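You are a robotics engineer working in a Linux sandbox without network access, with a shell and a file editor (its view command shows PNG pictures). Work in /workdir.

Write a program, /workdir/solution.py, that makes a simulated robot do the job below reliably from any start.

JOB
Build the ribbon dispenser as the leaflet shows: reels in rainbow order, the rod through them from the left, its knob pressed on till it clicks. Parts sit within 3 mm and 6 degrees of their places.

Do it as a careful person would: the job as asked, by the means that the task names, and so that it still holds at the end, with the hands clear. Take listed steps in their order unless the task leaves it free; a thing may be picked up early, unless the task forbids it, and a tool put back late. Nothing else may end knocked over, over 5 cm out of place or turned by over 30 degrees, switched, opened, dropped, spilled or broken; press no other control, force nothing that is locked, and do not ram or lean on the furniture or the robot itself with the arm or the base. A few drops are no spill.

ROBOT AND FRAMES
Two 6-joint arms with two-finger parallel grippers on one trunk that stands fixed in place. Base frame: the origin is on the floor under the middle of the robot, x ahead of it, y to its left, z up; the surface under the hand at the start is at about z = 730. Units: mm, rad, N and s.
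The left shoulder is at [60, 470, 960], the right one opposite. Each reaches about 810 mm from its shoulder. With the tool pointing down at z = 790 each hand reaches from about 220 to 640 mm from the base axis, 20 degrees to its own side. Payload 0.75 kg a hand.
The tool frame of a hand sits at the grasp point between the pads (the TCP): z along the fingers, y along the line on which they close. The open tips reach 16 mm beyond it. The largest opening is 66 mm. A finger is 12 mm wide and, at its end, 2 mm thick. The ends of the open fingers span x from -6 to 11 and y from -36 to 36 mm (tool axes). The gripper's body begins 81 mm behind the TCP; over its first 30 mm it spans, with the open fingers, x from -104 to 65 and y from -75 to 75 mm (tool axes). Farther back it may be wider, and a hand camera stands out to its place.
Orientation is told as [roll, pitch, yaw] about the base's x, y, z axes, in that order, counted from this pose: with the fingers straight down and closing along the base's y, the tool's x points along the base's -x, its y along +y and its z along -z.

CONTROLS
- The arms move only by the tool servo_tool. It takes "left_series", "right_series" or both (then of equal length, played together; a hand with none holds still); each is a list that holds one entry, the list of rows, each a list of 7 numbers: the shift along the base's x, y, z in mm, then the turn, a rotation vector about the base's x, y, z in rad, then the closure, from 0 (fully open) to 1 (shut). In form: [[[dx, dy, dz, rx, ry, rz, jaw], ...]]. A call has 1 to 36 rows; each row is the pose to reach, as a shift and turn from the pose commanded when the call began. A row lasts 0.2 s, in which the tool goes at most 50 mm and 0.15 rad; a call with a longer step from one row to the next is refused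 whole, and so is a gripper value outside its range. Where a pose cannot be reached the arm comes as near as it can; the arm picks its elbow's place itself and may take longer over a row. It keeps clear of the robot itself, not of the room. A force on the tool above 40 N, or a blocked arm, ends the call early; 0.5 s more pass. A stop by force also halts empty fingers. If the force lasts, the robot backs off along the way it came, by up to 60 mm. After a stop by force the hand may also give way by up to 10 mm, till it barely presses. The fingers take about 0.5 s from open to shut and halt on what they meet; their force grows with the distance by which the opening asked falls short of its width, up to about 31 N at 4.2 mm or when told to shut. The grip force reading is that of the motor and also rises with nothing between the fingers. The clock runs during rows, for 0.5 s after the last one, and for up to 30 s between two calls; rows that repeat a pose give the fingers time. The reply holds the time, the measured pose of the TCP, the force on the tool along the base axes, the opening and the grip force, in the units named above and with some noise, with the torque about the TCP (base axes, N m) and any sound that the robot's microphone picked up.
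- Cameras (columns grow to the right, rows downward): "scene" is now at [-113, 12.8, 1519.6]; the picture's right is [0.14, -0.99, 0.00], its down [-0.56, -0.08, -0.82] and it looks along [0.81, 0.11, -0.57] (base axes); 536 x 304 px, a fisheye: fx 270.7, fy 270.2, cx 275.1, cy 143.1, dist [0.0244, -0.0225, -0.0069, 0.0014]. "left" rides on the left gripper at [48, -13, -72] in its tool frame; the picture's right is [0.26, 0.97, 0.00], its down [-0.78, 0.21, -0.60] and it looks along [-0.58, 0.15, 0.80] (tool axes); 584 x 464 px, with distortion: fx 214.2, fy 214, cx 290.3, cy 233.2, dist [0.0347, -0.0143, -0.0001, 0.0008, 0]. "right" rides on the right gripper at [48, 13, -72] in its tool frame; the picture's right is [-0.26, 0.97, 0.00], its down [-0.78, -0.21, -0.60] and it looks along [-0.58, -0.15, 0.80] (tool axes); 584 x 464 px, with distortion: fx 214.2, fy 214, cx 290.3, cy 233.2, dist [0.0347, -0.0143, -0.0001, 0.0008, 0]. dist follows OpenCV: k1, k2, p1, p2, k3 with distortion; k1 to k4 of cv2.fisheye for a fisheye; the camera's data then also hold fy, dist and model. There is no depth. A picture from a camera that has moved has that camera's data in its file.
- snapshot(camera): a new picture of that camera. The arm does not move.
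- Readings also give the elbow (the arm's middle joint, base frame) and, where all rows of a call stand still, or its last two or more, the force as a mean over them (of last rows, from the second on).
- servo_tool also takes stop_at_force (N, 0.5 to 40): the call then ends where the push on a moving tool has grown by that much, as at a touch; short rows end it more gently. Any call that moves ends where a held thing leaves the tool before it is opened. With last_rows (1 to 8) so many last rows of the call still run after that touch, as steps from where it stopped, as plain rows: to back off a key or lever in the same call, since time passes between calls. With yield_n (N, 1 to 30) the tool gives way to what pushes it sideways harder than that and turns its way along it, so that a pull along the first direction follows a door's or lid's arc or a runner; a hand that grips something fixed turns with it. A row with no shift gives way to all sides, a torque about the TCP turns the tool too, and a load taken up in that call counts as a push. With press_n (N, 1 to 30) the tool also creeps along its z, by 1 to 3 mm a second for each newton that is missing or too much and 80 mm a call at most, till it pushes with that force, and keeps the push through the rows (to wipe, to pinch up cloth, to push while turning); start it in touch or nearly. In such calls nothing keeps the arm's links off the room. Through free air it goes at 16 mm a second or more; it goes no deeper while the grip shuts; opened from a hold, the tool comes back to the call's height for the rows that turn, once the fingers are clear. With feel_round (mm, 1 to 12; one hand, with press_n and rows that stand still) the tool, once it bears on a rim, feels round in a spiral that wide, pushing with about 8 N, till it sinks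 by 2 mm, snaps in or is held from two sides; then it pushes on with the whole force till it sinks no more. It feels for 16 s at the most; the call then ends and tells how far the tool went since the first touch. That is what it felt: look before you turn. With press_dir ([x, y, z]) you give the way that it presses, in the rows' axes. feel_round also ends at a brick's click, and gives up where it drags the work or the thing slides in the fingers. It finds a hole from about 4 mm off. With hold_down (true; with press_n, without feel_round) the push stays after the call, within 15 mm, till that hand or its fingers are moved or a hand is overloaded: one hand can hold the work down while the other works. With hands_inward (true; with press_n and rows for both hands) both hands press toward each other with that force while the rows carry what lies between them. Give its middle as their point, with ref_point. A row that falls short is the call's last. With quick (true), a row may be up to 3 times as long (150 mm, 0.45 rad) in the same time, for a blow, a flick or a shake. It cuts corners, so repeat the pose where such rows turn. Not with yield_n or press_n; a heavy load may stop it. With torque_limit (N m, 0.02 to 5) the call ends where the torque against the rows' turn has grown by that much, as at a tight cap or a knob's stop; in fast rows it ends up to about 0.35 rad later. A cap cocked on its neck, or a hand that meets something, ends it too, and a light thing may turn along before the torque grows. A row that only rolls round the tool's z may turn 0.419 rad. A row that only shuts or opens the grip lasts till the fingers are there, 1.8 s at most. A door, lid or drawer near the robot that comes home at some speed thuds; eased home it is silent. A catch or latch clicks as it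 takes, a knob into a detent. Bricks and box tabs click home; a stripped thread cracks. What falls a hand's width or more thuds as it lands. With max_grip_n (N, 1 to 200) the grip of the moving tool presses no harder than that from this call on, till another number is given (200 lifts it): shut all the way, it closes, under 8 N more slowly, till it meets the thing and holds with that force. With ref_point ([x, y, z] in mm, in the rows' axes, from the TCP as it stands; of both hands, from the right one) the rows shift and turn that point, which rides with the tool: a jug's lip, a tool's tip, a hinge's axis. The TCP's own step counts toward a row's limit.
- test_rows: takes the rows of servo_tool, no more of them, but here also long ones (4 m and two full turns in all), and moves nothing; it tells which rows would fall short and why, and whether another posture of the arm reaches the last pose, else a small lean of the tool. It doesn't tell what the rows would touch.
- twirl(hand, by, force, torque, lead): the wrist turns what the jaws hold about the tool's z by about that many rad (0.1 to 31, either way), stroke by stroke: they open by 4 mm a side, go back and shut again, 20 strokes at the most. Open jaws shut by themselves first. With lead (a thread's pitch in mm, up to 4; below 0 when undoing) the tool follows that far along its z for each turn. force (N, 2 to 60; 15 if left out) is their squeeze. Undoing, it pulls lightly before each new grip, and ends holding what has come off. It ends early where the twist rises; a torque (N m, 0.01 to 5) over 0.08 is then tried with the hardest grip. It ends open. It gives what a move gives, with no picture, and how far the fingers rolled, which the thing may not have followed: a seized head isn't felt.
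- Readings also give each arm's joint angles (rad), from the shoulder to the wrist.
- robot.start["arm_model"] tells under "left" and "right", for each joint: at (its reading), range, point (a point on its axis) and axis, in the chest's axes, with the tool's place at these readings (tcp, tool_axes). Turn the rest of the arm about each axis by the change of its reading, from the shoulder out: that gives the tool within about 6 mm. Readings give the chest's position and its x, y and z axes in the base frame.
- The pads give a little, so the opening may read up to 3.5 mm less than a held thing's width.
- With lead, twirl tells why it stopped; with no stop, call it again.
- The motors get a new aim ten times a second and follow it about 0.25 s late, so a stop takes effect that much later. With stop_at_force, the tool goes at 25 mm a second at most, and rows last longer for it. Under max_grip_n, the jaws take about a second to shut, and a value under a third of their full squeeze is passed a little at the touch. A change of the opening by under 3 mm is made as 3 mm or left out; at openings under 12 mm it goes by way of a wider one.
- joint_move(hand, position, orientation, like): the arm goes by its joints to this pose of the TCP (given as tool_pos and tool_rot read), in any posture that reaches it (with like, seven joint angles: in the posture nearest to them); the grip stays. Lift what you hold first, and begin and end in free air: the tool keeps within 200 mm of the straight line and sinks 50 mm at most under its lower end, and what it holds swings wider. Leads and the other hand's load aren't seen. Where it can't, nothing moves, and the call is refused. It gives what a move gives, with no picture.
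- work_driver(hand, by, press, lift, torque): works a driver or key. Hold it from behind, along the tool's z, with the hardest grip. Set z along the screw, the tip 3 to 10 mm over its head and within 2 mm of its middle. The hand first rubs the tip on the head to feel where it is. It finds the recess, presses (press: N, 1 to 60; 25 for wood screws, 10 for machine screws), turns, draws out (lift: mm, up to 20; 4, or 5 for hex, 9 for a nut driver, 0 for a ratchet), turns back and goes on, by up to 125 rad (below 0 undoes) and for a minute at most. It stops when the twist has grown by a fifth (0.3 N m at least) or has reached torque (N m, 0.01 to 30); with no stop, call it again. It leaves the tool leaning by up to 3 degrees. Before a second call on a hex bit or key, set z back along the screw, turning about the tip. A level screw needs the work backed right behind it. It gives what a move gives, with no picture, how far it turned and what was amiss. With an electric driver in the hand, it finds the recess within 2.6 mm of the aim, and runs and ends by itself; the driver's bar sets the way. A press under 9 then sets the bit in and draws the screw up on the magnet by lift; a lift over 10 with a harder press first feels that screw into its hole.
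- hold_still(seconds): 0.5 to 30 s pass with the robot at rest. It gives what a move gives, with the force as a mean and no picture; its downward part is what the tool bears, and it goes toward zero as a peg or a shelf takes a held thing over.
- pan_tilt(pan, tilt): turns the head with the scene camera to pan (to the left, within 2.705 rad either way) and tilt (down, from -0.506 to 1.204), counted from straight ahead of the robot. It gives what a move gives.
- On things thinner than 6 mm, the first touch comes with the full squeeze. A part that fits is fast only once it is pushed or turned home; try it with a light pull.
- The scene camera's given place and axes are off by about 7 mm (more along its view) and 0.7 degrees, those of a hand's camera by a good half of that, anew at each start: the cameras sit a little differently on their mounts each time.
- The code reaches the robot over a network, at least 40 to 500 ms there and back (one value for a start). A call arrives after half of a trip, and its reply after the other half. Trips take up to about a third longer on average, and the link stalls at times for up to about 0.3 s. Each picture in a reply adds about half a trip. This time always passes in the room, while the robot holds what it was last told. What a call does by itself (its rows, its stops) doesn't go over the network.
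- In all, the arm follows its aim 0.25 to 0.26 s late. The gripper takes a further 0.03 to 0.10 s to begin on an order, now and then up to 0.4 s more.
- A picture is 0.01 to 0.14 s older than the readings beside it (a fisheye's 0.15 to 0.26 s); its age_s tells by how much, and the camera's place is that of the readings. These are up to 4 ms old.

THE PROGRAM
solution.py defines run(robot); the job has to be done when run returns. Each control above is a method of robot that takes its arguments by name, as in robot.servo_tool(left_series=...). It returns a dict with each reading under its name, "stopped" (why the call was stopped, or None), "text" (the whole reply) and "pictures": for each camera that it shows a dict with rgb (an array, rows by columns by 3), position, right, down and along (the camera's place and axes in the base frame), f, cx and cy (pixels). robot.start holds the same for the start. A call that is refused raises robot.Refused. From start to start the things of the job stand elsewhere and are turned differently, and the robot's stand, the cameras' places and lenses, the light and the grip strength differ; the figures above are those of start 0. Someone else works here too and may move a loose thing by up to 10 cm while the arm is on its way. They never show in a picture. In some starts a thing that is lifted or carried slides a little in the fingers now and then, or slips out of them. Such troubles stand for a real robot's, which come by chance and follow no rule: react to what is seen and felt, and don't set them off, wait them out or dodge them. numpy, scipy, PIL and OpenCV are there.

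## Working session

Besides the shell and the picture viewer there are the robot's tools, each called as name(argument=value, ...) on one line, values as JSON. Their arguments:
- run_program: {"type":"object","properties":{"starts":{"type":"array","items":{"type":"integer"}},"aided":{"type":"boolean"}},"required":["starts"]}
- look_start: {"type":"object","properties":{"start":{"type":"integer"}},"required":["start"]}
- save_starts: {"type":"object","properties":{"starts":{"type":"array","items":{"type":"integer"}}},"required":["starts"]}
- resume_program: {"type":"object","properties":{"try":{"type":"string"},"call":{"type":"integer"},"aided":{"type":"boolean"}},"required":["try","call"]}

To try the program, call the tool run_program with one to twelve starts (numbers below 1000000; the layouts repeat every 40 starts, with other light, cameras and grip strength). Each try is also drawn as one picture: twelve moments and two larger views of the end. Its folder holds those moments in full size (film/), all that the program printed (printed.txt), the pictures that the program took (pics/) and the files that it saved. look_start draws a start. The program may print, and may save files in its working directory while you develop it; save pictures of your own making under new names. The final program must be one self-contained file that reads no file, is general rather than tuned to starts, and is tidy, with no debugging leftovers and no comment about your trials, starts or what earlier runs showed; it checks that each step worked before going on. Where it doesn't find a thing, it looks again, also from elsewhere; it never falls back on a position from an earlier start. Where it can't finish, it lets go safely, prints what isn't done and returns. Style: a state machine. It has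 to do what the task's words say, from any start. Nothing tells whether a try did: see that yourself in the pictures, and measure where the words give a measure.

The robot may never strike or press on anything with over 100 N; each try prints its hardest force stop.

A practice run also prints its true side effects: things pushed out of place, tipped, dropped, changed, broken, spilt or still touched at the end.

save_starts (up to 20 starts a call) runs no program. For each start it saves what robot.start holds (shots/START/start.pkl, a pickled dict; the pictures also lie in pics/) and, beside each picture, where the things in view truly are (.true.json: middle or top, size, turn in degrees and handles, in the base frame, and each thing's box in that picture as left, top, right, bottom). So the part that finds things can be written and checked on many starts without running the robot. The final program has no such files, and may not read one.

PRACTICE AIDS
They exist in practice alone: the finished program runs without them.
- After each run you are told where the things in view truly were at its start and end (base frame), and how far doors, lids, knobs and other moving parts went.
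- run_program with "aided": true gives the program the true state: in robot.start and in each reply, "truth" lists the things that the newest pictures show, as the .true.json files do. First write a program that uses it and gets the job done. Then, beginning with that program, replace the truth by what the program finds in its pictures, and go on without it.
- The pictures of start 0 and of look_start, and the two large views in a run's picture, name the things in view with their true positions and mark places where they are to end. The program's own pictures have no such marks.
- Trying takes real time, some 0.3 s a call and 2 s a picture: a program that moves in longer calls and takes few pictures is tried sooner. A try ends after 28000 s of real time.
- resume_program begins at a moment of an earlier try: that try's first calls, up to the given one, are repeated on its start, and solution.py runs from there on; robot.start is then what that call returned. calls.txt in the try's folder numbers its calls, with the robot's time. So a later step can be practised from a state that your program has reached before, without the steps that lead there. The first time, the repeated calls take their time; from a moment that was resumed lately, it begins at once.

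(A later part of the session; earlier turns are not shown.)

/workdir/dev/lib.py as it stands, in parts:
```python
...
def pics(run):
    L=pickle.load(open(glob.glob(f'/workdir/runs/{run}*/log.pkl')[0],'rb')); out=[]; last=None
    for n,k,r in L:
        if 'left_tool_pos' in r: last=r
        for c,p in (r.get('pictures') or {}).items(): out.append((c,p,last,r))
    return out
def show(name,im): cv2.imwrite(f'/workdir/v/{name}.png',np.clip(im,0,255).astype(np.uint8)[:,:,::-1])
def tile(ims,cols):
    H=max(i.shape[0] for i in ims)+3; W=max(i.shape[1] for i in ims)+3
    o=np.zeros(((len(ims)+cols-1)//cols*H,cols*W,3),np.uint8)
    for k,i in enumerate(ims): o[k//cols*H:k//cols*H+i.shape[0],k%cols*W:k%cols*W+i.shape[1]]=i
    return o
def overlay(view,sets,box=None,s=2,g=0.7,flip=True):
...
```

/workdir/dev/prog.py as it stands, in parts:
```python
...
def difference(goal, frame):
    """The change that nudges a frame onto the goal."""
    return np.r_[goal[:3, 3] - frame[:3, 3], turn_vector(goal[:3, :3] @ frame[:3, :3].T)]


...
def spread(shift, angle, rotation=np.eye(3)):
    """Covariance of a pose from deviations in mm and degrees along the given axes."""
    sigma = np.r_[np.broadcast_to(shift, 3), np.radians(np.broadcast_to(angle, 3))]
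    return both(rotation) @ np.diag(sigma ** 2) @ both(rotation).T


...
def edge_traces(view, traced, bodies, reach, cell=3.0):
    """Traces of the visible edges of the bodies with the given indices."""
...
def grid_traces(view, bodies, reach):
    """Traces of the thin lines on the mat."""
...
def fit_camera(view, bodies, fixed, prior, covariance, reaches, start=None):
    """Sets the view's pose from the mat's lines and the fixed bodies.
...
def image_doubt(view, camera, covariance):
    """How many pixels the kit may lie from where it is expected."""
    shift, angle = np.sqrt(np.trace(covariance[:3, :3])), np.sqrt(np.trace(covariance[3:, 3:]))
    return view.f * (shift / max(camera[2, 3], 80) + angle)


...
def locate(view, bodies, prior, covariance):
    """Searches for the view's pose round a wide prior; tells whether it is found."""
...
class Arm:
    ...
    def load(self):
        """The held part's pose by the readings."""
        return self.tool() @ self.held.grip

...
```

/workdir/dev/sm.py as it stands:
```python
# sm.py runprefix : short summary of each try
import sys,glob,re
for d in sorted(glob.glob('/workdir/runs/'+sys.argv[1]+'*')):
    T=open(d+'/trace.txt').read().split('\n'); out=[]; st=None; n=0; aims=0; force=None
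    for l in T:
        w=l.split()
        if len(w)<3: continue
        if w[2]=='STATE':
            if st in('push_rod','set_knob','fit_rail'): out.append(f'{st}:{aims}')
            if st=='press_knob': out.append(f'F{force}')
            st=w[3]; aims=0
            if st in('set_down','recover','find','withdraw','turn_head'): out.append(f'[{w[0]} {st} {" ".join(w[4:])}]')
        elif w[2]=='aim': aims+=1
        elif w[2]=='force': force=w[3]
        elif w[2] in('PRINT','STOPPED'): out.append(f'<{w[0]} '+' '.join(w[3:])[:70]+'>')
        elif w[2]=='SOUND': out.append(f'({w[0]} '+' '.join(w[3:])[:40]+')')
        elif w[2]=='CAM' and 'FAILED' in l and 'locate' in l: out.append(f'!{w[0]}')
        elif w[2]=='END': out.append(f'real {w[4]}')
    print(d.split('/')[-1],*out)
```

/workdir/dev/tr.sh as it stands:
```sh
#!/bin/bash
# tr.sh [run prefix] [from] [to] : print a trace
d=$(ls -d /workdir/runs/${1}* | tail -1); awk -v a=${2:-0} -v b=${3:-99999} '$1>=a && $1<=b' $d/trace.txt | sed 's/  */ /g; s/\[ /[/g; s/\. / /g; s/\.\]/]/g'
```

View /workdir/v/a.png

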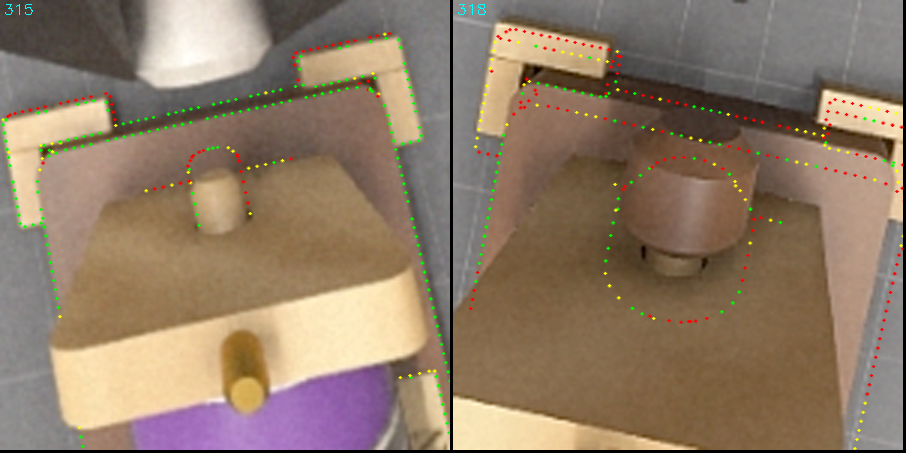

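```bash
cd /workdir/dev; python3 sm.py 029; ./tr.sh 029_start18 275 335 | grep -v -e colour | sed 's/ sd \[.*//'
```

```text
029_start1 [39 set_down cheek] push_rod:17 set_knob:2 (285 ['heard: snap']) F23 <301 the knob is not seen where it was left> fit_rail:2 <326 the knob is not seen where it was left> <328 the dispenser is built> real 845
029_start10 [38 set_down cheek] push_rod:16 set_knob:5 <282 stopped in row 5 (right hand): the arm was blocked; the commanded pose> <282 stopped in row 5 (right hand): the arm was blocked; the commanded pose> F19 [282 recover knob] [284 withdraw knob] <306 no grasp is found for the tie rail> [306 recover tie rail] [307 find tie rail] <335 the rail has not gone onto both pegs> fit_rail:6 [335 recover tie rail] [336 withdraw tie rail] fit_rail:6 <363 the dispenser is built> real 1026
029_start11 [40 set_down cheek] <93 the cheek has not gone into its slot> [93 recover cheek] [94 withdraw cheek] push_rod:15 set_knob:3 (299 ['heard: snap']) F19 <319 the rod is not seen where it was left> fit_rail:4 <352 the dispenser is built> real 877
029_start13 !6 [40 set_down cheek] [81 set_down cheek] push_rod:22 <272 the rod is not seen where it was left> <272 the rod has to be done again> [272 recover rod] [273 find rod] <282 the rod is not where it was> [282 recover rod] [283 find rod] [297 set_down rod] !299 <299 the rod is not seen as it was held> [299 recover rod] [300 withdraw rod] !302 <302 the rod is not seen as it was held> [302 recover rod] [303 withdraw rod] !305 <305 the rod is not seen as it was held> [305 recover rod] [306 withdraw rod] !308 <308 the rod is not seen as it was held> [308 recover rod] [309 withdraw rod] !311 <311 the rod is not seen as it was held> [311 recover rod] [312 withdraw rod] !314 <314 the rod is not seen as it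 was held> [314 recover rod] [315 withdraw rod] !317 <317 the rod is not seen as it was held> [317 recover rod] [318 withdraw rod] !320 <320 the rod is not seen as it was held> [320 recover rod] [321 withdraw rod] !323 <323 the rod is not seen as it was held> [323 recover rod] [324 withdraw rod] !326 <326 the rod is not seen as it was held> [326 recover rod] [327 withdraw rod] !329 <329 the rod is not seen as it was held> [329 recover rod] [330 withdraw rod] !332 <332 the rod is not seen as it was held> [332 recover rod] [333 withdraw rod] !335 <335 the rod is not seen as it was held> [335 recover rod] [336 withdraw rod] !338 <338 the rod is not seen as it was held> [338 recover rod] [339 withdraw rod] !341 <341 the rod is not seen as it was held> [341 recover rod] [342 withdraw rod] !344 <344 the rod is not seen as it was held> [344 recover rod] [345 withdraw rod] !347 <347 the rod is not seen as it was held> [347 recover rod] [348 withdraw rod] !350 <350 the rod is not seen as it was held> [350 recover rod] [351 withdraw rod] !353 <353 the rod is not seen as it was held> <357 not done: rod, knob, tie rail> real 1409
029_start15 push_rod:17 set_knob:5 (265 ['heard: snap']) F8 fit_rail:6 <314 the yellow reel is not seen where it was left> <316 the dispenser is built> real 838
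029_start18 <34 the cheek is not where it was> [34 recover cheek] [37 find cheek] [47 set_down cheek] <96 the cheek has not gone into its slot> [96 recover cheek] [97 withdraw cheek] <108 the cheek has not gone into its slot> [108 recover cheek] [109 withdraw cheek] <118 the cheek has not gone into its slot> [118 recover cheek] [119 withdraw cheek] <128 the cheek has not gone into its slot> [128 recover cheek] [129 withdraw cheek] push_rod:20 <315 the rod's end is not seen well> <318 the rod's head is not where it was> [318 recover knob] [319 withdraw knob] <325 the rod's end is not seen well> <328 the rod's head is not where it was> [328 recover knob] [329 withdraw knob] <335 the rod's end is not seen well> <338 the rod's head is not where it was> [338 recover knob] [339 withdraw knob] <345 the rod's end is not seen well> <348 the rod's head is not where it was> [348 recover knob] [349 withdraw knob] <355 the rod's end is not seen well> <358 the rod's head is not where it was> [358 recover knob] [359 withdraw knob] <365 the rod's end is not seen well> <368 the rod's head is not where it was> [368 recover knob] [369 withdraw knob] <375 the rod's end is not seen well> <378 the rod's head is not where it was> [378 recover knob] [379 withdraw knob] <385 the rod's end is not seen well> <388 the rod's head is not where it was> [388 recover knob] [389 withdraw knob] <395 the rod's end is not seen well> <398 the rod's head is not where it was> [398 recover knob] [399 withdraw knob] <405 the rod's end is not seen well> <408 the rod's head is not where it was> [408 recover knob] [409 withdraw knob] <415 the rod's end is not seen well> <418 the rod's head is not where it was> [418 recover knob] [419 withdraw knob] [421 set_down knob] <433 the knob is not where it was set down> [433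 recover knob] <436 not done: knob, tie rail> real 1248
029_start23 [39 set_down cheek] <218 the blue reel is not seen where it was left> <247 the blue reel is not seen where it was left> <274 the blue reel is not seen where it was left> <303 the blue reel is not seen where it was left> <332 the blue reel is not seen where it was left> <363 the blue reel is not seen where it was left> <392 the blue reel is not seen where it was left> <422 the blue reel is not seen where it was left> <452 the blue reel is not seen where it was left> <480 the blue reel is not seen where it was left> <508 the blue reel is not seen where it was left> <510 not done: blue reel, rod, knob, tie rail> real 1154
029_start27 [40 set_down cheek] [84 set_down cheek] <273 the rod has met a reel> push_rod:31 [273 recover rod] [274 withdraw rod] [276 set_down rod] push_rod:25 set_knob:2 F25 <382 the rod is 2.6 mm and 0.8 degrees off its place> fit_rail:3 <408 the rod is 2.6 mm and 1.1 degrees off its place> <410 the dispenser is built> real 1037
029_start39 [41 set_down cheek] [84 set_down cheek] push_rod:18 set_knob:3 (302 ['heard: snap']) F13 <319 the knob is not seen where it was left> fit_rail:6 <349 the knob is not seen where it was left> <351 the dispenser is built> real 871
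029_start4 !21 [40 set_down cheek] <129 the orange reel has slid in the fingers> [129 recover orange reel] [130 withdraw orange reel] <249 the rod has met a reel> push_rod:16 [249 recover rod] [250 withdraw rod] [252 set_down rod] push_rod:18 set_knob:16 (345 ['heard: snap']) F11 fit_rail:2 <387 the knob is not seen where it was left> <389 the dispenser is built> real 1095
029_start5 push_rod:15 set_knob:4 (271 ['heard: snap']) F19 fit_rail:4 <321 the dispenser is built> real 928
029_start6 [40 set_down cheek] [83 set_down cheek] push_rod:15 set_knob:3 (300 ['heard: snap']) F17 <337 the rail has not gone onto both pegs> fit_rail:3 [337 recover tie rail] [338 withdraw tie rail] <348 the rail has not gone onto both pegs> fit_rail:2 [348 recover tie rail] [349 withdraw tie rail] <353 the tie rail has slid in the fingers> fit_rail:0 [353 recover tie rail] [354 withdraw tie rail] <366 the rail has not gone onto both pegs> fit_rail:2 [366 recover tie rail] [367 withdraw tie rail] <381 the rail has not gone onto both pegs> fit_rail:4 [381 recover tie rail] [382 withdraw tie rail] <395 the rail has not gone onto both pegs> fit_rail:3 [395 recover tie rail] [396 withdraw tie rail] <406 the rail has not gone onto both pegs> fit_rail:2 [406 recover tie rail] [407 withdraw tie rail] <420 the rail has not gone onto both pegs> fit_rail:5 [420 recover tie rail] [421 withdraw tie rail] <432 the rail has not gone onto both pegs> fit_rail:3 [432 recover tie rail] [433 withdraw tie rail] fit_rail:4 <454 the tie rail is 2.5 mm and 0.8 degrees off its place> fit_rail:5 <488 the dispenser is built> real 1092
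275 656 move l 7 at [-95 348.4 60.1] err [-0.1 -0.4 -0.6 -0.1 -0.1 0.1] F [-1 0 -3]
275 656 STATE review_grip rod
276 656 cam 0.41 0.32 [-0.1 1.2 0.7 0 0 0.1] 0.1s
276 656 fit ROD 81 0.70 [0.1 -0.2 -0.2 0 0 0 ]
276 656 fit ROD 81 0.71 [0.2 -0.2 -0.3 0 0.1 0 ]
276 656 STATE thread_rod rod
277 659 move l 10 at [-4 280.6 51 ] err [0.2 -0.4 0.2 -0 0 0.2] F [-3 1 1]
278 659 cam 0.26 0.37 [0.6 0.5 -0.6 -0.1 0.1 0 ] 0.1s
278 659 fit BASE 12 0.36 [-0 -0 0.3 0.2 -0.2 0.1]
278 659 fit ROD 81 0.83 [0.1 -0 -0.1 -0 0 -0.1]
278 659 fit ROD 80 0.84 [0.3 -0.1 -0.3 -0 0.1 -0.1]
278 659 STATE push_rod rod
279 662 move l 4 at [-3.6 269.8 50.5] err [-0.1 0.4 -0.9 -0.1 -0.1 0.3] F [-4 1 1]
279 662 aim short 0.4 beside 0.8 trim [0.1 0 0.6 0.1 0 -0.2]
280 663 move l 4 at [-5.1 269.7 50.9] err [-1.7 0.4 -1 -0.1 0.2 -0.1] F [-4 1 2]
280 663 aim short 0.3 beside 2.6 trim [1.2 0 0.8 0.1 0 0 ]
281 665 move l 4 at [-3 269.8 51.5] err [-0.7 0.4 -0.7 0 0.1 0.1] F [-4 1 0]
281 665 aim short 0.4 beside 0.5 trim [0.9 0 0.8 0 0 -0 ]
282 667 move l 5 at [-4.7 256 51.3] err [-2.1 0.6 -0.9 -0 0.2 0.1] F [-5 1 1]
282 667 aim short 0.6 beside 1.1 trim [1.7 0 0.9 0 0 -0.1]
283 669 move l 5 at [-2.2 241.6 51.4] err [-0.3 0.8 -0.8 -0 -0 0.1] F [-4 2 1]
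283 669 aim short 0.8 beside 1.3 trim [0.9 0 0.8 0 0 -0.1]
284 671 move l 5 at [-4.3 225.8 50.7] err [-1.6 1.1 -1.4 0 0.1 -0.1] F [-4 1 1]
284 671 aim short 1.1 beside 1.5 trim [1.4 0 1.2 -0 0 0 ]
285 673 move l 5 at [-2.7 209.3 52 ] err [-0.5 0.7 -0.5 0 -0.1 -0.1] F [-5 2 1]
285 673 aim short 0.8 beside 0.8 trim [0.9 0 0.8 -0 0 0.1]
286 674 move l 5 at [-3.7 192.3 50.8] err [-0.9 -0.2 -1.2 0 -0.1 -0.1] F [-4 1 0]
286 674 aim short -0.1 beside 0.4 trim [0.9 0 1 -0 0 0.1]
287 676 move l 5 at [-3.9 177.4 50.6] err [-1 1.1 -1.6 -0.1 0 -0.1] F [-4 3 1]
287 676 aim short 1.2 beside 0.4 trim [1.1 0 1.4 0 0 0.1]
288 678 move l 5 at [-3.5 161.6 51.4] err [-0.8 1.5 -1.2 -0 -0 -0.1] F [-4 3 1]
288 678 aim short 1.5 beside 0.3 trim [1 0 1.3 0 0 0.1]
289 680 move l 5 at [-3.9 144 51.5] err [-1 -0 -0.9 0.1 -0.1 -0.1] F [-4 2 1]
289 680 aim short 0.0 beside 0.2 trim [1 0 1.1 -0 0 0.1]
290 682 move l 5 at [-3.6 128.4 50.7] err [-0.7 0.5 -1.5 0.1 0 -0.1] F [-5 3 1]
290 682 aim short 0.6 beside 0.6 trim [0.9 0 1.4 -0 0 0.1]
291 684 move l 4 at [-3.6 116.7 51.6] err [-0.5 0.3 -0.8 -0.1 -0.1 -0.2] F [-5 2 1]
291 684 aim short 0.3 beside 0.9 trim [0.7 0 1.1 0 0 0.2]
292 686 move l 4 at [-3.9 117 51.1] err [-0.6 0.7 -1 0.2 -0 -0.1] F [-5 3 1]
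292 686 aim short 0.7 beside 0.9 trim [0.7 0 1.1 -0.1 0 0.1]
293 687 move l 4 at [-4.5 117.9 50.2] err [-1.3 1.5 -1.9 0.2 0.1 -0 ] F [-5 3 1]
293 687 aim short 1.5 beside 1.3 trim [1.1 0 1.6 -0.2 0 0.1]
294 689 move l 4 at [-3.3 117.1 51.5] err [-0.5 0.7 -1.1 0.1 -0 0.2] F [-5 4 0]
294 689 aim short 0.8 beside 1.6 trim [0.8 0 1.4 -0.2 0 -0.1]
295 691 move l 5 at [-3.9 102.7 50.9] err [-0.8 0.6 -1.5 0.2 0.1 -0.2] F [-5 4 1]
295 691 aim short 0.6 beside 1.1 trim [0.8 0 1.5 -0.2 0 0.1]
296 692 move l 4 at [-4.9 88.9 51.2] err [-1.7 -0 -1.3 0.1 0.3 -0.3] F [-4 3 1]
296 692 aim short 0.0 beside 1.9 trim [1.5 0 1.4 -0.1 0 0.2]
297 694 move l 2 at [-3.8 89.9 51.1] err [-1.2 -1.5 -1.3 0.3 -0 -0.5] F [4 -4 -3]
297 694 aim short -1.5 beside 0.8 trim [1.4 0 1.4 -0.2 0 0.4]
298 695 move l 2 at [-3.8 89.9 51.1] err [-1.2 -1.3 -1.2 0.3 -0 -0.5] F [5 -4 -2]
298 695 aim short -1.2 beside 0.5 trim [1.4 0 1.3 -0.3 0 0.5]
298 695 STATE release rod
300 698 jaw l 38 37.5
301 701 move l 9 at [-15.8 106.4 95 ] err [0.4 -0.4 -1.1 -0.1 -0 -0 ] F [4 -2 -2]
301 701 STATE check rod
302 701 cam 0.39 0.40 [1 -0.1 -0.4 0.1 -0.1 -0 ] 0.1s
302 701 fit ROD 22 0.56 [-0.2 -1 0.3 0.2 -0 0.2]
302 701 STATE choose rod
302 701 STATE prepare knob
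302 701 plan right 1.8 take [0 5 -9] cam [0 9 5] leave [1 5 -9] cam [-1 9 5] [0.2 -83.1 43.5] tcp [0 -17.8 10 ] 0.1s
302 701 STATE take knob
304 712 move l 43 at [-170.2 405.1 254.2] err [1.1 -0.7 0.1 -0 -0.2 -0.1] F [4 -1 1]
305 719 move r 30 at [-129.2 -273.2 64.2] err [0.7 0.1 -0 -0.2 -0.3 -0.1] F [0 0 2]
306 719 cam 0.52 0.61 [0.4 0 0.4 0 0 -0.1] 0.1s
306 719 fit KNOB 15 0.38 [0.3 -0.1 -0 0.6 0 1.5]
307 722 move r 8 at [-130.5 -250.5 20.2] err [-1.2 -1.9 -0.6 -0.1 0.5 -0.3] F [-2 -1 2]
308 723 move r 1 at [-128.7 -248.2 21.3] err [0.6 0.3 0.6 0.2 -0.2 0.3] F [0 0 -1]
309 723 cam 0.58 0.54 [0.6 0.2 0.2 -0.1 0.3 -0 ] 0.1s
309 723 fit KNOB 27 0.72 [1.1 -0.3 0.1 -0.4 -0 -0.7]
310 724 jaw r 0 20.7
311 724 cam 0.55 0.51 [0.5 -0 0.5 -0.1 0.3 -0 ] 0.1s
311 724 fit KNOB 21 0.75 [-0.2 -0.2 0.2 -0.5 -0 -0.1]
312 727 move r 7 at [-127.9 -248.3 56.8] err [0.1 -0 0.9 -0 -0.1 0.4] F [2 2 -3]
312 727 STATE review_grip knob
313 727 cam 0.53 0.56 [0.2 0 0.1 0 0 -0 ] 0.1s
313 727 fit KNOB 19 0.68 [0.1 0.1 -0.1 0.1 -0.3 -0.1]
313 727 fit KNOB 19 0.70 [0.1 0.1 -0.3 0.1 -0.8 -0.1]
313 727 STATE offer_knob knob
314 732 move r 20 at [-3 -130.7 81.1] err [-2 -0.1 0.2 0 0.4 0.1] F [-4 -3 2]
315 732 cam 0.66 0.56 [-0.1 -0.1 0.2 0 -0.2 0 ] 0.2s
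315 732 fit BASE 136 0.76 [0.1 -0.1 -0 0 0.1 0 ]
315 732 fit KNOB 20 0.68 [-0 0.1 -0 0 -0.3 -0 ]
315 732 fit KNOB 20 0.68 [-0 0.1 -0 0 -0.5 -0.1]
315 732 fit ROD 3 0.14 [-0.1 -0.2 -0 0 0 -0.1]
315 732 PRINT the rod's end is not seen well
315 732 STATE back_rod knob
315 732 plan left 0.9 take [1 -6 -8] cam [-1 -8 6] leave [1 -6 -8] cam [-1 -8 6] [0.3 82.9 44 ] tcp [0 34.3 7.2] 0.0s
317 743 move l 41 at [-0.3 142.6 50.8] err [0.4 0.4 -0.4 0.1 0 -0.1] F [-4 3 2]
318 743 cam 0.16 0.27 [4.5 1.1 -1 -0.5 0.8 0.3] 0.1s
318 743 fit ROD 6 0.16 [0.2 0.9 -0.1 -0 0 -0 ]
318 743 PRINT the rod's head is not where it was
318 743 STATE recover knob
319 745 STATE withdraw knob
320 746 move r 1 at [-2.1 -130.8 80.8] err [-1 -0.1 -0.1 -0 0.2 0.1] F [-1 -1 1]
320 746 STATE review_grip knob
321 746 cam 0.66 0.57 [-0.2 0 0.1 0 -0.1 -0 ] 0.1s
321 746 fit KNOB 19 0.65 [0 0 -0 -0.1 0.1 0.1]
321 746 fit KNOB 19 0.65 [0 0 -0 -0.1 0.2 0.2]
321 746 STATE offer_knob knob
323 757 move l 44 at [-170.8 406.5 254.1] err [-0.4 0.3 -0.3 0 0.2 0.2] F [3 0 0]
324 758 move r 2 at [-0.6 -130.6 80.7] err [0.3 0.2 -0.1 -0.1 -0.1 0.1] F [-4 -3 2]
325 758 cam 0.66 0.57 [-0.3 -0 0.2 0 -0.1 -0 ] 0.1s
325 758 fit BASE 137 0.72 [0.1 -0 -0 0 0.2 -0 ]
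325 758 fit KNOB 20 0.69 [0 0 -0.1 -0.1 -0 0.2]
325 758 fit KNOB 20 0.69 [0.1 0 -0.2 -0.2 -0 0.3]
325 758 fit ROD 3 0.13 [-0.1 -0.1 0 -0 0 -0 ]
325 758 PRINT the rod's end is not seen well
325 758 STATE back_rod knob
325 758 plan left 0.9 take [1 -6 -8] cam [-1 -8 6] leave [1 -6 -8] cam [-1 -8 6] [0.6 82.9 44 ] tcp [0 34.3 7.2] 0.0s
327 768 move l 41 at [-0.3 141.9 52.3] err [0.1 -0.2 1.1 -0.2 0.1 0.3] F [-3 1 2]
328 768 cam 0.21 0.30 [3.3 -0.2 0.2 -0.3 0.4 0.2] 0.1s
328 768 fit ROD 6 0.15 [-0 0 -0 0 -0 0]
328 768 PRINT the rod's head is not where it was
328 768 STATE recover knob
329 771 STATE withdraw knob
330 772 move r 1 at [-1 -130.9 80.5] err [-0.2 -0.1 -0.2 -0.2 0.1 -0.2] F [-1 -1 0]
330 772 STATE review_grip knob
331 772 cam 0.66 0.59 [0.1 -0.3 -0.1 0 -0 0 ] 0.2s
331 772 fit KNOB 20 0.68 [0 0 -0 -0.1 0.1 0.1]
331 772 fit KNOB 20 0.68 [0.1 0 -0 -0.1 0.3 0.2]
331 772 STATE offer_knob knob
333 783 move l 44 at [-167.9 405.1 255.7] err [2 -1.3 1 -0.2 -0.1 0.2] F [4 -1 0]
334 784 move r 2 at [-0.9 -130.9 79.6] err [-0.4 -0.1 -1 -0 -0.1 -0.4] F [-4 -2 1]
335 784 cam 0.67 0.57 [0 -0.2 -0 0 -0 0 ] 0.2s
335 784 fit BASE 130 0.73 [0.1 0 0.1 0.1 0.1 -0 ]
335 784 fit KNOB 20 0.70 [-0 0 0 -0 -0 0.1]
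335 784 fit KNOB 20 0.70 [-0 0 0.1 -0.1 -0.1 0.1]
335 784 fit ROD 4 0.17 [-0 -0.8 -0 0 0 -0 ]
335 784 PRINT the rod's end is not seen well
335 784 STATE back_rod knob
335 784 plan left 0.9 take [1 -6 -8] cam [-1 -8 6] leave [1 -6 -8] cam [-1 -8 6] [0.7 82.9 44.2] tcp [0 34.3 7.2] 0.0s
```

```bash
cd /workdir/dev; export OMP_NUM_THREADS=1 OPENBLAS_NUM_THREADS=1; cat lib.py; cat > t25.py <<'E'
from lib import *
run='/workdir/runs/'+sys.argv[1]; ims=[]
def B(b): return [(eval(n),f) for n,f in b]
for n in sys.argv[2:]:
    v,b,prior,cov=pickle.load(open(f'{run}/views/{int(n):03d}.pkl','rb')); v.rgb=v.rgb.astype(np.float32); b=B(b)
    print(n,'doubt',np.sqrt(np.diag(cov))*[1,1,1,57,57,57],image_doubt(v,prior,cov))
    ims.append(overlay(v,[edge_traces(v,[0,1],b,2),grid_traces(v,b,2)],None,1.3,.75))
    ok=locate(v,b,prior,cov+spread(2,1)); print(ok,difference(v.pose,prior)*[1,1,1,57,57,57],fit_camera(v,b,[0,1],prior,3*cov+spread(3,1),(2,),v.pose))
    ims.append(overlay(v,[edge_traces(v,[0,1],b,2),grid_traces(v,b,2)],None,1.3,.75))
show('a',tile(ims,2))
E
python3 t25.py 029_start18 318 278
```

```text
import glob, pickle, json, time, sys, os
for _f in sorted(glob.glob('/workdir/src/[a-y]_*.py')): exec(compile(open(_f).read(),_f,'exec'))
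np.set_printoptions(precision=2,suppress=True,linewidth=170)
def pics(run):
    L=pickle.load(open(glob.glob(f'/workdir/runs/{run}*/log.pkl')[0],'rb')); out=[]; last=None
    for n,k,r in L:
        if 'left_tool_pos' in r: last=r
        for c,p in (r.get('pictures') or {}).items(): out.append((c,p,last,r))
    return out
def show(name,im): cv2.imwrite(f'/workdir/v/{name}.png',np.clip(im,0,255).astype(np.uint8)[:,:,::-1])
def tile(ims,cols):
    H=max(i.shape[0] for i in ims)+3; W=max(i.shape[1] for i in ims)+3
    o=np.zeros(((len(ims)+cols-1)//cols*H,cols*W,3),np.uint8)
    for k,i in enumerate(ims): o[k//cols*H:k//cols*H+i.shape[0],k%cols*W:k%cols*W+i.shape[1]]=i
    return o
def overlay(view,sets,box=None,s=2,g=0.7,flip=True):
    im=(255*(view.rgb/255)**g).astype(np.uint8); H,W=im.shape[:2]
    if flip: im=im[::-1,::-1]
    x0,y0,x1,y1=box or (0,0,W,H)
    im=cv2.copyMakeBorder(np.ascontiguousarray(im),400,400,400,400,0)
    im=cv2.resize(im[400+y0:400+y1,400+x0:400+x1],None,fx=s,fy=s,interpolation=cv2.INTER_CUBIC)
    for t in sets:
        if not len(t.points): continue
        gap,w=t.match(view,t.points,1.0); px=view.pixels(view.project(t.points)[0])
        if flip: px=[W-1,H-1]-px
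        for p,gp,ww in zip((px-[x0,y0]+.5)*s-.5,gap,w):
            c=(0,255,0) if abs(gp)<.5 and ww>.03 else (255,255,0) if abs(gp)<1.2 and ww>.01 else (255,0,0)
            cv2.circle(im,(int(p[0]*8),int(p[1]*8)),8,c,-1,cv2.LINE_AA,3)
    return im
def around(view,point,r):
    p=[583,463]-view.pixels(view.project(np.array([point],float))[0])[0]; x,y=int(p[0]),int(p[1]); return (x-r,y-r,x+r,y+r)
def kit(rail=None):
    b=[(BOARD,pose()),(BASE,pose())]+[(CHEEK,pose((x,y,0))) for x,y in CHEEK_STANDS]+[(ROD,pose(ROD_STAND)),(KNOB,pose(KNOB_STAND))]
    b+=[(REELS[c],pose((x,y,27))) for c,(x,y) in zip(['yellow','blue','orange','green','red','purple'],REEL_STANDS)]
    if rail is not None: b.append((RAIL,pose((rail[0],rail[1],5),turn([0,0,np.radians(rail[2]+90)]))))
    return b
NC={'left':np.array([[0.256,-0.7758,-0.5767,48.15],[0.9667,0.2055,0.1527,-13.05],[0,-0.5965,0.8026,-72.12],[0,0,0,1]]),
'right':np.array([[-0.256,-0.7758,-0.5767,48.86],[0.9667,-0.2055,-0.1527,12.43],[0,-0.5965,0.8026,-72.22],[0,0,0,1]])}
for _h in NC: _u,_s,_v=np.linalg.svd(NC[_h][:3,:3]); NC[_h][:3,:3]=_u@_v
def fingers(tool,w): return [(FINGERS[s],tool@pose((0,s*w/2,0))) for s in SIGNS]
def truth(s):
    T={}
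    for f in glob.glob(f'/workdir/shots/{s}/pics/*.true.json'):
        for t in json.load(open(f))['things']: T[(t['name'],tuple(t['centre']))]=t
    return list(T.values())
def origin(s): return np.array([t['centre'] for t in truth(s) if t['name']=='ribbon project board'][0])+[30,-20,-5]
class Fake:
    def __init__(s,n): s.start=pickle.load(open(f'/workdir/shots/{n}/start.pkl','rb'))
    def snapshot(s,camera): return s.start
318 doubt [0.53 0.61 0.63 0.12 0.12 0.11] 2.283226862017661
True [ 4.24 -1.71  4.86 -0.27 -0.39 -0.04] (np.float64(767.0135056277197), np.float64(0.5359288106338435), np.float64(0.6837320825293762))
278 doubt [0.48 0.48 0.5  0.08 0.12 0.11] 2.483204519848419
True [ 0.52  6.08 -0.75 -0.11  0.   -0.09] (np.float64(448.2684758259228), np.float64(0.3999286353756397), np.float64(0.5245522059047465))
```

View /workdir/v/a.png

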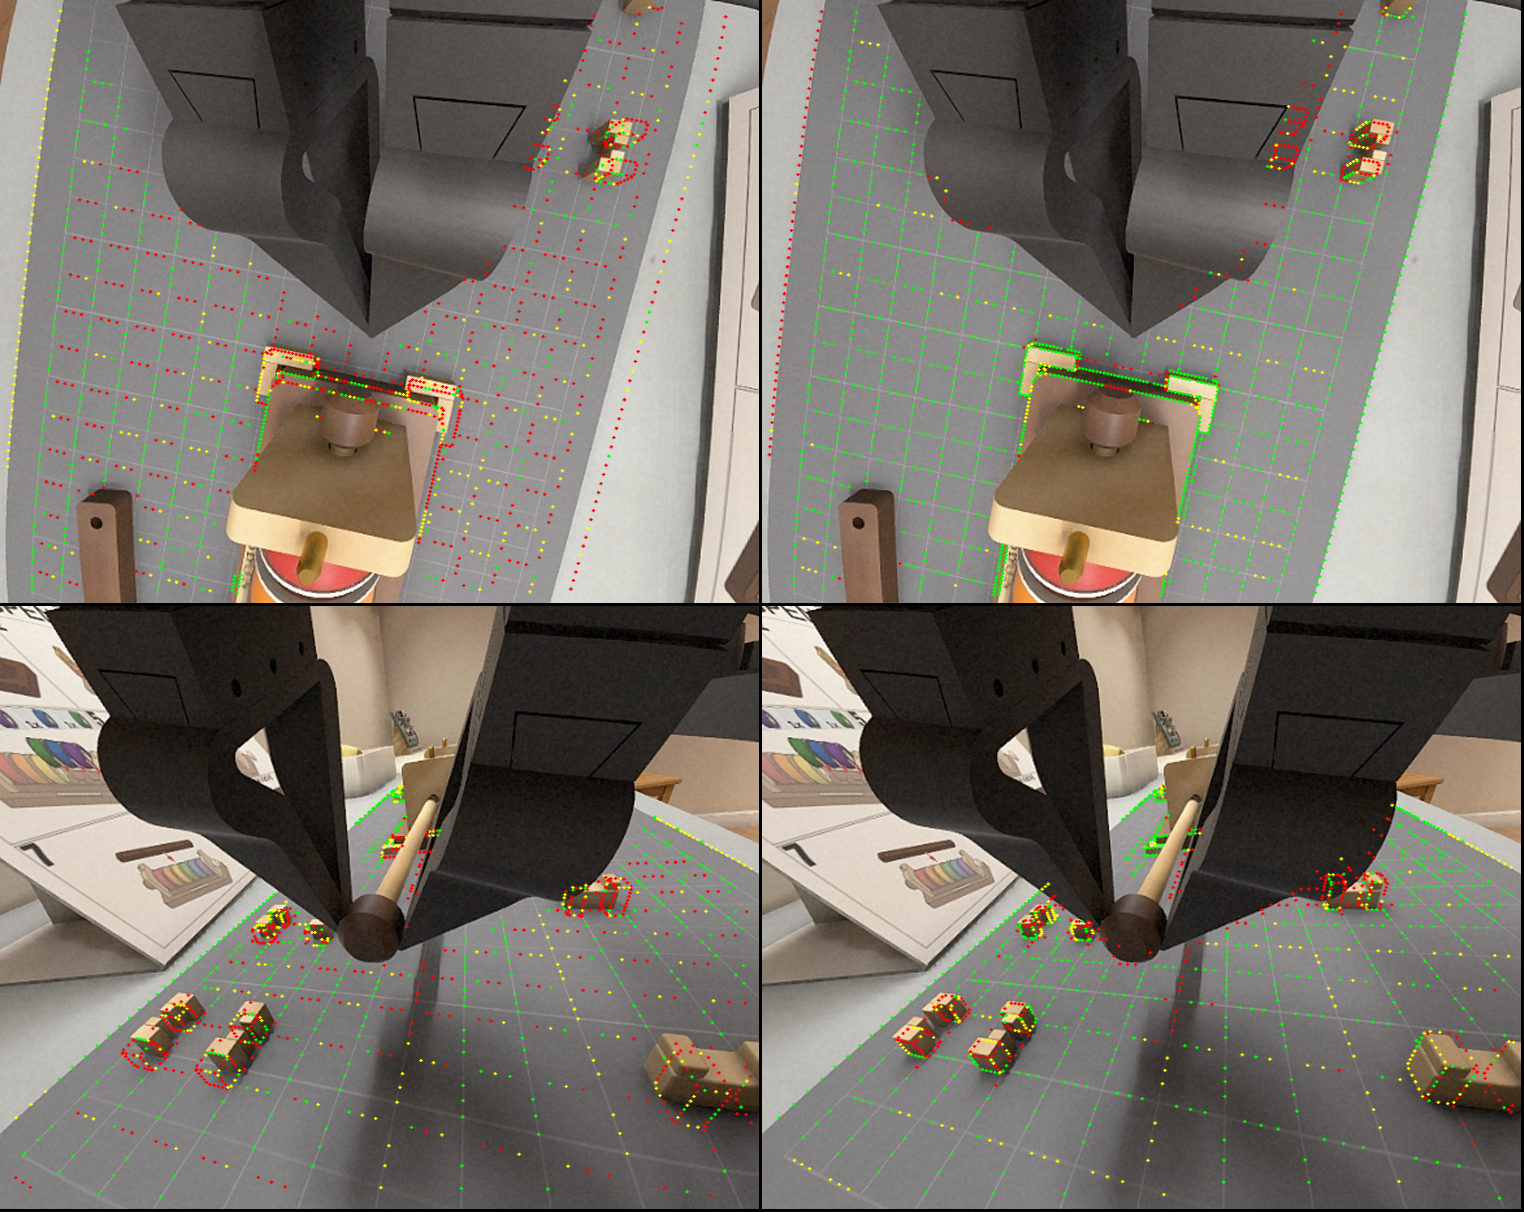

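```bash
cd /workdir/dev; ./tr.sh 029_start18 0 276 | grep -e ' cam ' -e CAM -e STATE -e PRINT | awk '/STATE/{s=$4" "$5" "$6; next} {print $0, "|", s}' | cut -c1-110 | head -120; ls ../runs/029_start18; cat ../runs/029_start18/printed.txt | tail -5
```

```text
 6 15 CAM locate ok 0.51 0.48 [7.3 -5 6.4 0.6 2 -0.3] 1.2s | survey  
 8 21 CAM locate ok 0.65 0.45 [0.4 -0.5 -0.2 0.1 0.5 0 ] 0.3s | survey  
 10 29 CAM locate ok 0.48 0.24 [1.3 -0.2 -0.5 -0.4 0.1 0.1] 0.5s | survey  
 12 36 cam 0.64 0.49 [-0.6 -0.7 -0.4 -0.1 -0 0 ] 0.2s | survey  
 14 40 cam 0.63 0.54 [-0.4 -0.3 -0.2 -0.1 0.1 0 ] 0.2s | survey  
 17 50 cam 0.64 0.51 [1.1 0.9 -0.3 -0.2 0.1 0 ] 0.2s | survey  
 21 66 CAM locate ok 0.45 0.52 [-10.8 -11.9 2 -1.8 -2.8 1.8] 3.5s | survey  
 23 72 CAM locate ok 0.35 0.31 [2.9 1.9 0.9 0.3 0.1 0.1] 0.6s | survey  
 25 81 CAM locate ok 0.52 0.55 [-3.1 1 -1.7 -0.1 0.1 -0.3] 0.4s | survey  
 27 88 cam 0.28 0.30 [1.2 -1 -1.4 0.1 0.3 -0 ] 0.2s | survey  
 29 93 CAM track FAILED 0.08 0.07 [0.7 0.5 -0.9 -0.2 0.1 -0 ] 0.3s | survey  
 29 93 CAM locate ok 0.70 0.59 [9.7 3.4 1.2 0.1 -0.1 -0 ] 2.0s | survey  
 32 103 cam 0.23 0.29 [0.7 -0.5 0.7 -0 0.2 0 ] 0.4s | survey  
 32 103 plan right 3.1 take [8 0 -6] cam [-6 0 -8] leave [8 0 -6] cam [-6 0 -8] [0 -76.4 4.1] tcp [0.1 0 49.3]
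 32 103 plan right 1.3 take [5 0 -9] cam [-9 0 -5] leave [5 0 -9] cam [-9 -0 -5] [0 -76.4 4.1] tcp [1.3 0 49 ]
 32 103 plan left 0.3 take [3 0 -9] cam [-9 0 -3] leave [3 0 -9] cam [-9 0 -3] [-105 45 0] tcp [1.8 0 48.8] 0.
 32 103 plan right 1.0 take [3 0 -9] cam [-9 0 -3] leave [3 0 -9] cam [-9 -0 -3] [0 -76.4 4.1] tcp [1.8 0 48.8
 32 103 plan left 0.3 take [2 0 -10] cam [-10 0 -2] leave [2 0 -10] cam [-10 0 -2] [-150 45 0] tcp [2.2 0 48.4
 34 109 cam 0.17 0.32 [0.8 -0.8 -2.4 0.1 0.2 0.2] 0.1s | take cheek 
 34 109 PRINT the cheek is not where it was | take cheek 
 39 118 cam 0.33 0.28 [0.2 -1 -0.2 -0 0.1 0.1] 0.1s | find cheek 
 39 118 plan right 3.1 take [8 0 -6] cam [-6 0 -8] leave [8 0 -6] cam [-6 0 -8] [0 -76.4 4.1] tcp [0.1 0 49.3]
 39 118 plan right 1.3 take [5 0 -9] cam [-9 0 -5] leave [5 0 -9] cam [-9 -0 -5] [0 -76.4 4.1] tcp [1.3 0 49 ]
 39 118 plan left 0.4 take [3 -0 -9] cam [-9 -0 -3] leave [3 0 -9] cam [-9 0 -3] [-105 45 0] tcp [1.8 0 48.8] 
 39 118 plan right 1.0 take [3 0 -9] cam [-9 0 -3] leave [3 0 -9] cam [-9 -0 -3] [0 -76.4 4.1] tcp [1.8 0 48.8
 39 118 plan right 1.0 take [5 0 -9] cam [-9 0 -5] leave [5 0 -9] cam [-9 -0 -5] [0 -76.4 4.1] tcp [1.3 0 49 ]
 41 122 cam 0.11 0.32 [0.3 0.3 -1.9 0.2 0.1 0 ] 0.1s | take cheek 
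 43 124 cam 0.08 0.29 [0.1 0 -1.5 0.1 0.1 0.1] 0.1s | take cheek 
 45 126 cam 0.09 0.28 [0.4 -0.1 -1.1 0.2 0 -0 ] 0.1s | take cheek 
 47 129 cam 0.08 0.29 [0.2 -0.1 -1 0.1 0.1 0.1] 0.1s | review_grip cheek 
 49 134 cam 0.24 0.29 [0 -2.3 -1.2 0 -0.1 -0.1] 0.1s | set_down cheek 
 51 136 cam 0.23 0.29 [-0.2 -0.7 -0.9 0 -0.1 -0.1] 0.1s | set_down cheek 
 56 144 cam 0.24 0.30 [-0.3 -0.8 -0.7 0 -0.1 -0.1] 0.2s | check cheek 
 56 144 plan right 1.3 take [5 0 -9] cam [-9 -0 -5] leave [5 0 -9] cam [-9 -0 -5] [0 -76.4 4.1] tcp [1.3 0 49 
 61 168 CAM locate ok 0.53 0.49 [-3.9 -0.3 -1.3 0.2 0 -0 ] 1.1s | take cheek 
 64 173 cam 0.45 0.50 [-0 -0.2 -0.4 0 -0 -0 ] 0.2s | take cheek 
 66 175 cam 0.49 0.49 [-0 -0.1 -0.2 0 0 -0 ] 0.3s | take cheek 
 68 178 cam 0.59 0.50 [-0.1 -0.2 -0.3 0 0 0 ] 0.2s | review_grip cheek 
 70 183 cam 0.67 0.50 [0 -0.4 -0.3 0.1 -0.1 0 ] 0.2s | seat_cheek cheek 
 72 187 cam 0.62 0.47 [-0.2 -0.1 -0.7 0 -0.1 0 ] 0.1s | seat_cheek cheek 
 75 194 cam 0.59 0.43 [0.1 -0.2 0 0.1 0 -0 ] 0.1s | seat_cheek cheek 
 79 200 cam 0.65 0.44 [-0 -1.7 -0.4 0.1 -0.1 0 ] 0.1s | check cheek 
 79 200 plan left 0.5 take [3 0 -9] cam [-9 0 -3] leave [3 0 -9] cam [-9 0 -3] [0.1 76.6 4.1] tcp [1.8 0 48.8]
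 83 219 cam 0.17 0.31 [-0.1 -0.9 -0.3 -0 0.2 -0 ] 0.1s | take cheek 
 85 222 cam 0.15 0.28 [0.6 -0.4 0.1 0.1 0 -0.1] 0.1s | take cheek 
 87 223 cam 0.14 0.29 [-0 -0.4 0.4 0.1 0.2 -0 ] 0.1s | take cheek 
 89 226 cam 0.15 0.30 [-1.1 -0.4 0.4 0.1 0.1 -0.1] 0.1s | review_grip cheek 
 91 231 cam 0.15 0.29 [0.5 -0.1 -0.6 0.1 0.1 0 ] 0.1s | seat_cheek cheek 
 93 235 cam 0.19 0.27 [0.6 -0.5 -1 0 0.1 0.1] 0.2s | seat_cheek cheek 
 96 243 cam 0.17 0.29 [-0.6 0 0 -0.1 -0 0 ] 0.2s | seat_cheek cheek 
 96 243 PRINT the cheek has not gone into its slot | seat_cheek cheek 
 99 247 cam 0.16 0.28 [-0.2 -0.1 -0.1 0.1 -0.1 -0 ] 0.3s | review_grip cheek 
101 249 cam 0.15 0.29 [-0.3 0.1 -0.4 0.1 -0.1 -0.1] 0.2s | seat_cheek cheek 
103 253 cam 0.21 0.29 [-0 -0.1 -0.7 0 0 0 ] 0.1s | seat_cheek cheek 
108 262 cam 0.17 0.28 [-0.3 0.2 0.2 -0.1 -0 -0 ] 0.3s | seat_cheek cheek 
108 262 PRINT the cheek has not gone into its slot | seat_cheek cheek 
111 266 cam 0.16 0.30 [-0.5 -0.1 -0 0 -0.1 -0.1] 0.2s | review_grip cheek 
113 268 cam 0.16 0.29 [-0.3 0.2 -0.1 -0 -0 -0 ] 0.1s | seat_cheek cheek 
115 272 cam 0.22 0.28 [0 0.1 -0.3 -0 0.1 0.1] 0.2s | seat_cheek cheek 
118 279 cam 0.18 0.27 [-0.4 0.1 0.3 -0.1 -0 0.1] 0.2s | seat_cheek cheek 
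118 279 PRINT the cheek has not gone into its slot | seat_cheek cheek 
121 283 cam 0.17 0.29 [-0.2 -0.1 -0.1 0 -0.1 -0 ] 0.2s | review_grip cheek 
123 285 cam 0.17 0.29 [-0.2 0.1 -0.1 -0 -0.1 -0 ] 0.2s | seat_cheek cheek 
125 289 cam 0.20 0.26 [0.4 -0.1 -0.5 -0 0.1 0 ] 0.1s | seat_cheek cheek 
128 297 cam 0.19 0.28 [-0.5 0.2 0.2 -0.1 0 -0.1] 0.2s | seat_cheek cheek 
128 297 PRINT the cheek has not gone into its slot | seat_cheek cheek 
131 301 cam 0.18 0.28 [-0.2 -0 -0.1 0 -0.1 -0 ] 0.1s | review_grip cheek 
133 303 cam 0.19 0.27 [-0.1 -0.2 -0.1 0 -0 0 ] 0.2s | seat_cheek cheek 
135 307 CAM track FAILED 0.18 0.26 [0.5 0.3 -1 0.1 -0 -0.1] 0.1s | seat_cheek cheek 
135 307 CAM locate ok 0.62 0.51 [-9.3 0.5 -1.5 0.1 -0.2 -0.2] 1.7s | seat_cheek cheek 
138 316 cam 0.61 0.55 [0.1 0.1 -0.2 -0 -0.1 0.2] 0.2s | seat_cheek cheek 
142 322 cam 0.65 0.57 [0 -0.5 -0.3 0.1 -0.2 0.1] 0.2s | check cheek 
142 322 plan right 3.5 take [1 5 -9] cam [1 -9 -5] leave [2 5 -8] cam [1 -9 -5] [0 56.3 45.6] tcp [0 3.7 11.7]
147 350 CAM locate ok 0.66 0.40 [2 -2.2 -0.9 0 -0.2 0.2] 2.1s | take red reel
149 354 cam 0.61 0.34 [-0.2 0.1 0 0 -0.1 0 ] 0.1s | take red reel
151 356 CAM locate ok 0.61 0.37 [-0.1 0.2 -0.2 0 -0.2 0 ] 0.1s | take red reel
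153 359 cam 0.64 0.40 [-0.2 -0.1 -0.3 0.1 -0.1 0 ] 0.1s | review_grip red reel
155 367 cam 0.72 0.51 [-1 0.3 0.3 0.1 -0.1 -0.1] 0.3s | lay_reel red reel
160 374 cam 0.73 0.49 [-0.9 0.1 0.2 0 -0.1 -0.2] 0.2s | lay_reel red reel
164 380 cam 0.66 0.52 [-1.1 0.1 0 0 -0.2 -0.2] 0.1s | check red reel
164 380 plan right 3.1 take [1 -3 -9] cam [-0 -9 3] leave [2 3 -9] cam [-1 9 3] [-0 33.7 43.5] tcp [0 -6.5 10.
166 395 cam 0.67 0.48 [-0.8 1.7 0.2 -0.1 -0 -0.2] 0.4s | take orange reel
168 398 cam 0.70 0.52 [0.1 0.5 -0.1 -0.1 0 -0.1] 0.3s | take orange reel
170 400 cam 0.70 0.50 [-0.6 0.3 -0 -0.1 -0 -0.1] 0.1s | take orange reel
172 402 cam 0.69 0.49 [-0.5 0.4 -0.4 -0 -0 -0.1] 0.1s | review_grip orange reel
175 416 cam 0.68 0.58 [-0.6 -0.3 0.8 0 -0.2 -0.1] 0.1s | lay_reel orange reel
180 422 cam 0.71 0.58 [-0.4 0.3 0.3 0 -0.1 -0.1] 0.1s | lay_reel orange reel
184 429 cam 0.69 0.58 [0.1 0.1 0.4 0.1 -0.1 -0 ] 0.3s | check orange reel
184 429 plan right 2.8 take [1 3 -9] cam [-0 9 3] leave [2 3 -9] cam [-1 9 3] [0.2 11.4 43.4] tcp [0 -6.5 10.4
186 444 cam 0.65 0.60 [-0.1 0.2 0.4 -0 -0 -0.1] 0.3s | take yellow reel
190 449 cam 0.66 0.62 [-0.2 0.4 0.1 -0.1 -0.1 -0 ] 0.1s | take yellow reel
192 451 cam 0.63 0.61 [0.5 0.3 0.2 -0 -0 0 ] 0.1s | take yellow reel
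194 454 cam 0.62 0.60 [0.7 0.3 0.2 -0 -0 0 ] 0.1s | review_grip yellow reel
196 462 cam 0.73 0.57 [0.1 -0.2 -0.2 -0 -0.1 0 ] 0.2s | lay_reel yellow reel
199 466 cam 0.74 0.56 [-0.1 0 -0 0 -0 0.1] 0.1s | lay_reel yellow reel
203 472 cam 0.72 0.56 [0.1 -0.1 -0.1 -0 -0 0 ] 0.2s | check yellow reel
203 472 plan right 2.6 take [1 3 -9] cam [-0 9 3] leave [1 3 -9] cam [-0 9 3] [0.3 -10.9 43.5] tcp [0 -5.5 7.6
205 486 cam 0.65 0.55 [0.3 0 -0.1 0 0 0.1] 0.1s | take green reel
207 489 cam 0.67 0.58 [0.2 0.4 -0.3 -0 0 0 ] 0.1s | take green reel
209 491 cam 0.65 0.58 [0.1 0.2 -0.2 -0 0 0 ] 0.1s | take green reel
211 494 cam 0.67 0.54 [0.2 0.2 -0.2 0.1 0 -0 ] 0.1s | review_grip green reel
213 500 cam 0.72 0.56 [0.1 -0.1 -0 0 -0 0 ] 0.2s | lay_reel green reel
218 506 cam 0.74 0.61 [-0.1 -0.1 0.1 -0 -0 0 ] 0.1s | lay_reel green reel
222 513 cam 0.73 0.57 [0.2 -0.1 0.3 -0 0 -0 ] 0.2s | check green reel
222 513 plan right 2.0 take [-0 -3 -9] cam [-0 -9 3] leave [1 3 -9] cam [-0 9 3] [0.3 -33.3 43.5] tcp [0 -5.5 
225 526 cam 0.65 0.53 [-0 0.1 -0.2 -0.1 0 -0 ] 0.2s | take blue reel
227 529 cam 0.64 0.57 [-0.4 -0 -0.4 -0.1 0 -0 ] 0.1s | take blue reel
229 531 cam 0.64 0.54 [-0.2 0.1 -0.2 -0 0 -0 ] 0.2s | take blue reel
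231 534 cam 0.65 0.57 [0.1 -0.1 -0.1 -0 -0 -0 ] 0.2s | review_grip blue reel
234 547 cam 0.73 0.57 [0 0.2 0.5 0 -0 0 ] 0.2s | lay_reel blue reel
238 553 cam 0.73 0.59 [-0.1 0.1 0.1 0 0 0 ] 0.1s | lay_reel blue reel
242 559 cam 0.72 0.56 [0.2 0.1 0.3 0 0 0 ] 0.2s | check blue reel
242 559 plan right 2.6 take [1 0 -10] cam [-0 -10 -0] leave [3 -0 -10] cam [-0 -10 0] [0 -55.8 43.6] tcp [0 -2
245 580 cam 0.66 0.46 [0.3 -0.2 -0.5 0 0.1 0 ] 0.2s | take purple reel
247 583 cam 0.67 0.46 [0.2 -0.1 -0.2 -0 0.1 0 ] 0.1s | take purple reel
249 586 cam 0.68 0.43 [0.2 -0 -0 -0 0 0 ] 0.1s | take purple reel
251 588 cam 0.64 0.46 [0.4 -0 -0.3 0 0.1 0.1] 0.1s | review_grip purple reel
253 596 cam 0.62 0.52 [-0.1 0.1 0.4 -0 -0 0 ] 0.1s | lay_reel purple reel
256 600 cam 0.67 0.51 [0.2 0 0.2 -0.1 0 -0 ] 0.1s | lay_reel purple reel
260 606 cam 0.63 0.52 [-0.1 -0.2 0.1 0 0 0 ] 0.1s | check purple reel
calls.txt
ck
film
film.png
fits.pkl
log.pkl
pics
printed.txt
prog.py.txt
solution.py
stiff.txt
trace.txt
views
the rod's head is not where it was
the rod's end is not seen well
the rod's head is not where it was
the knob is not where it was set down
not done: knob, tie rail
```

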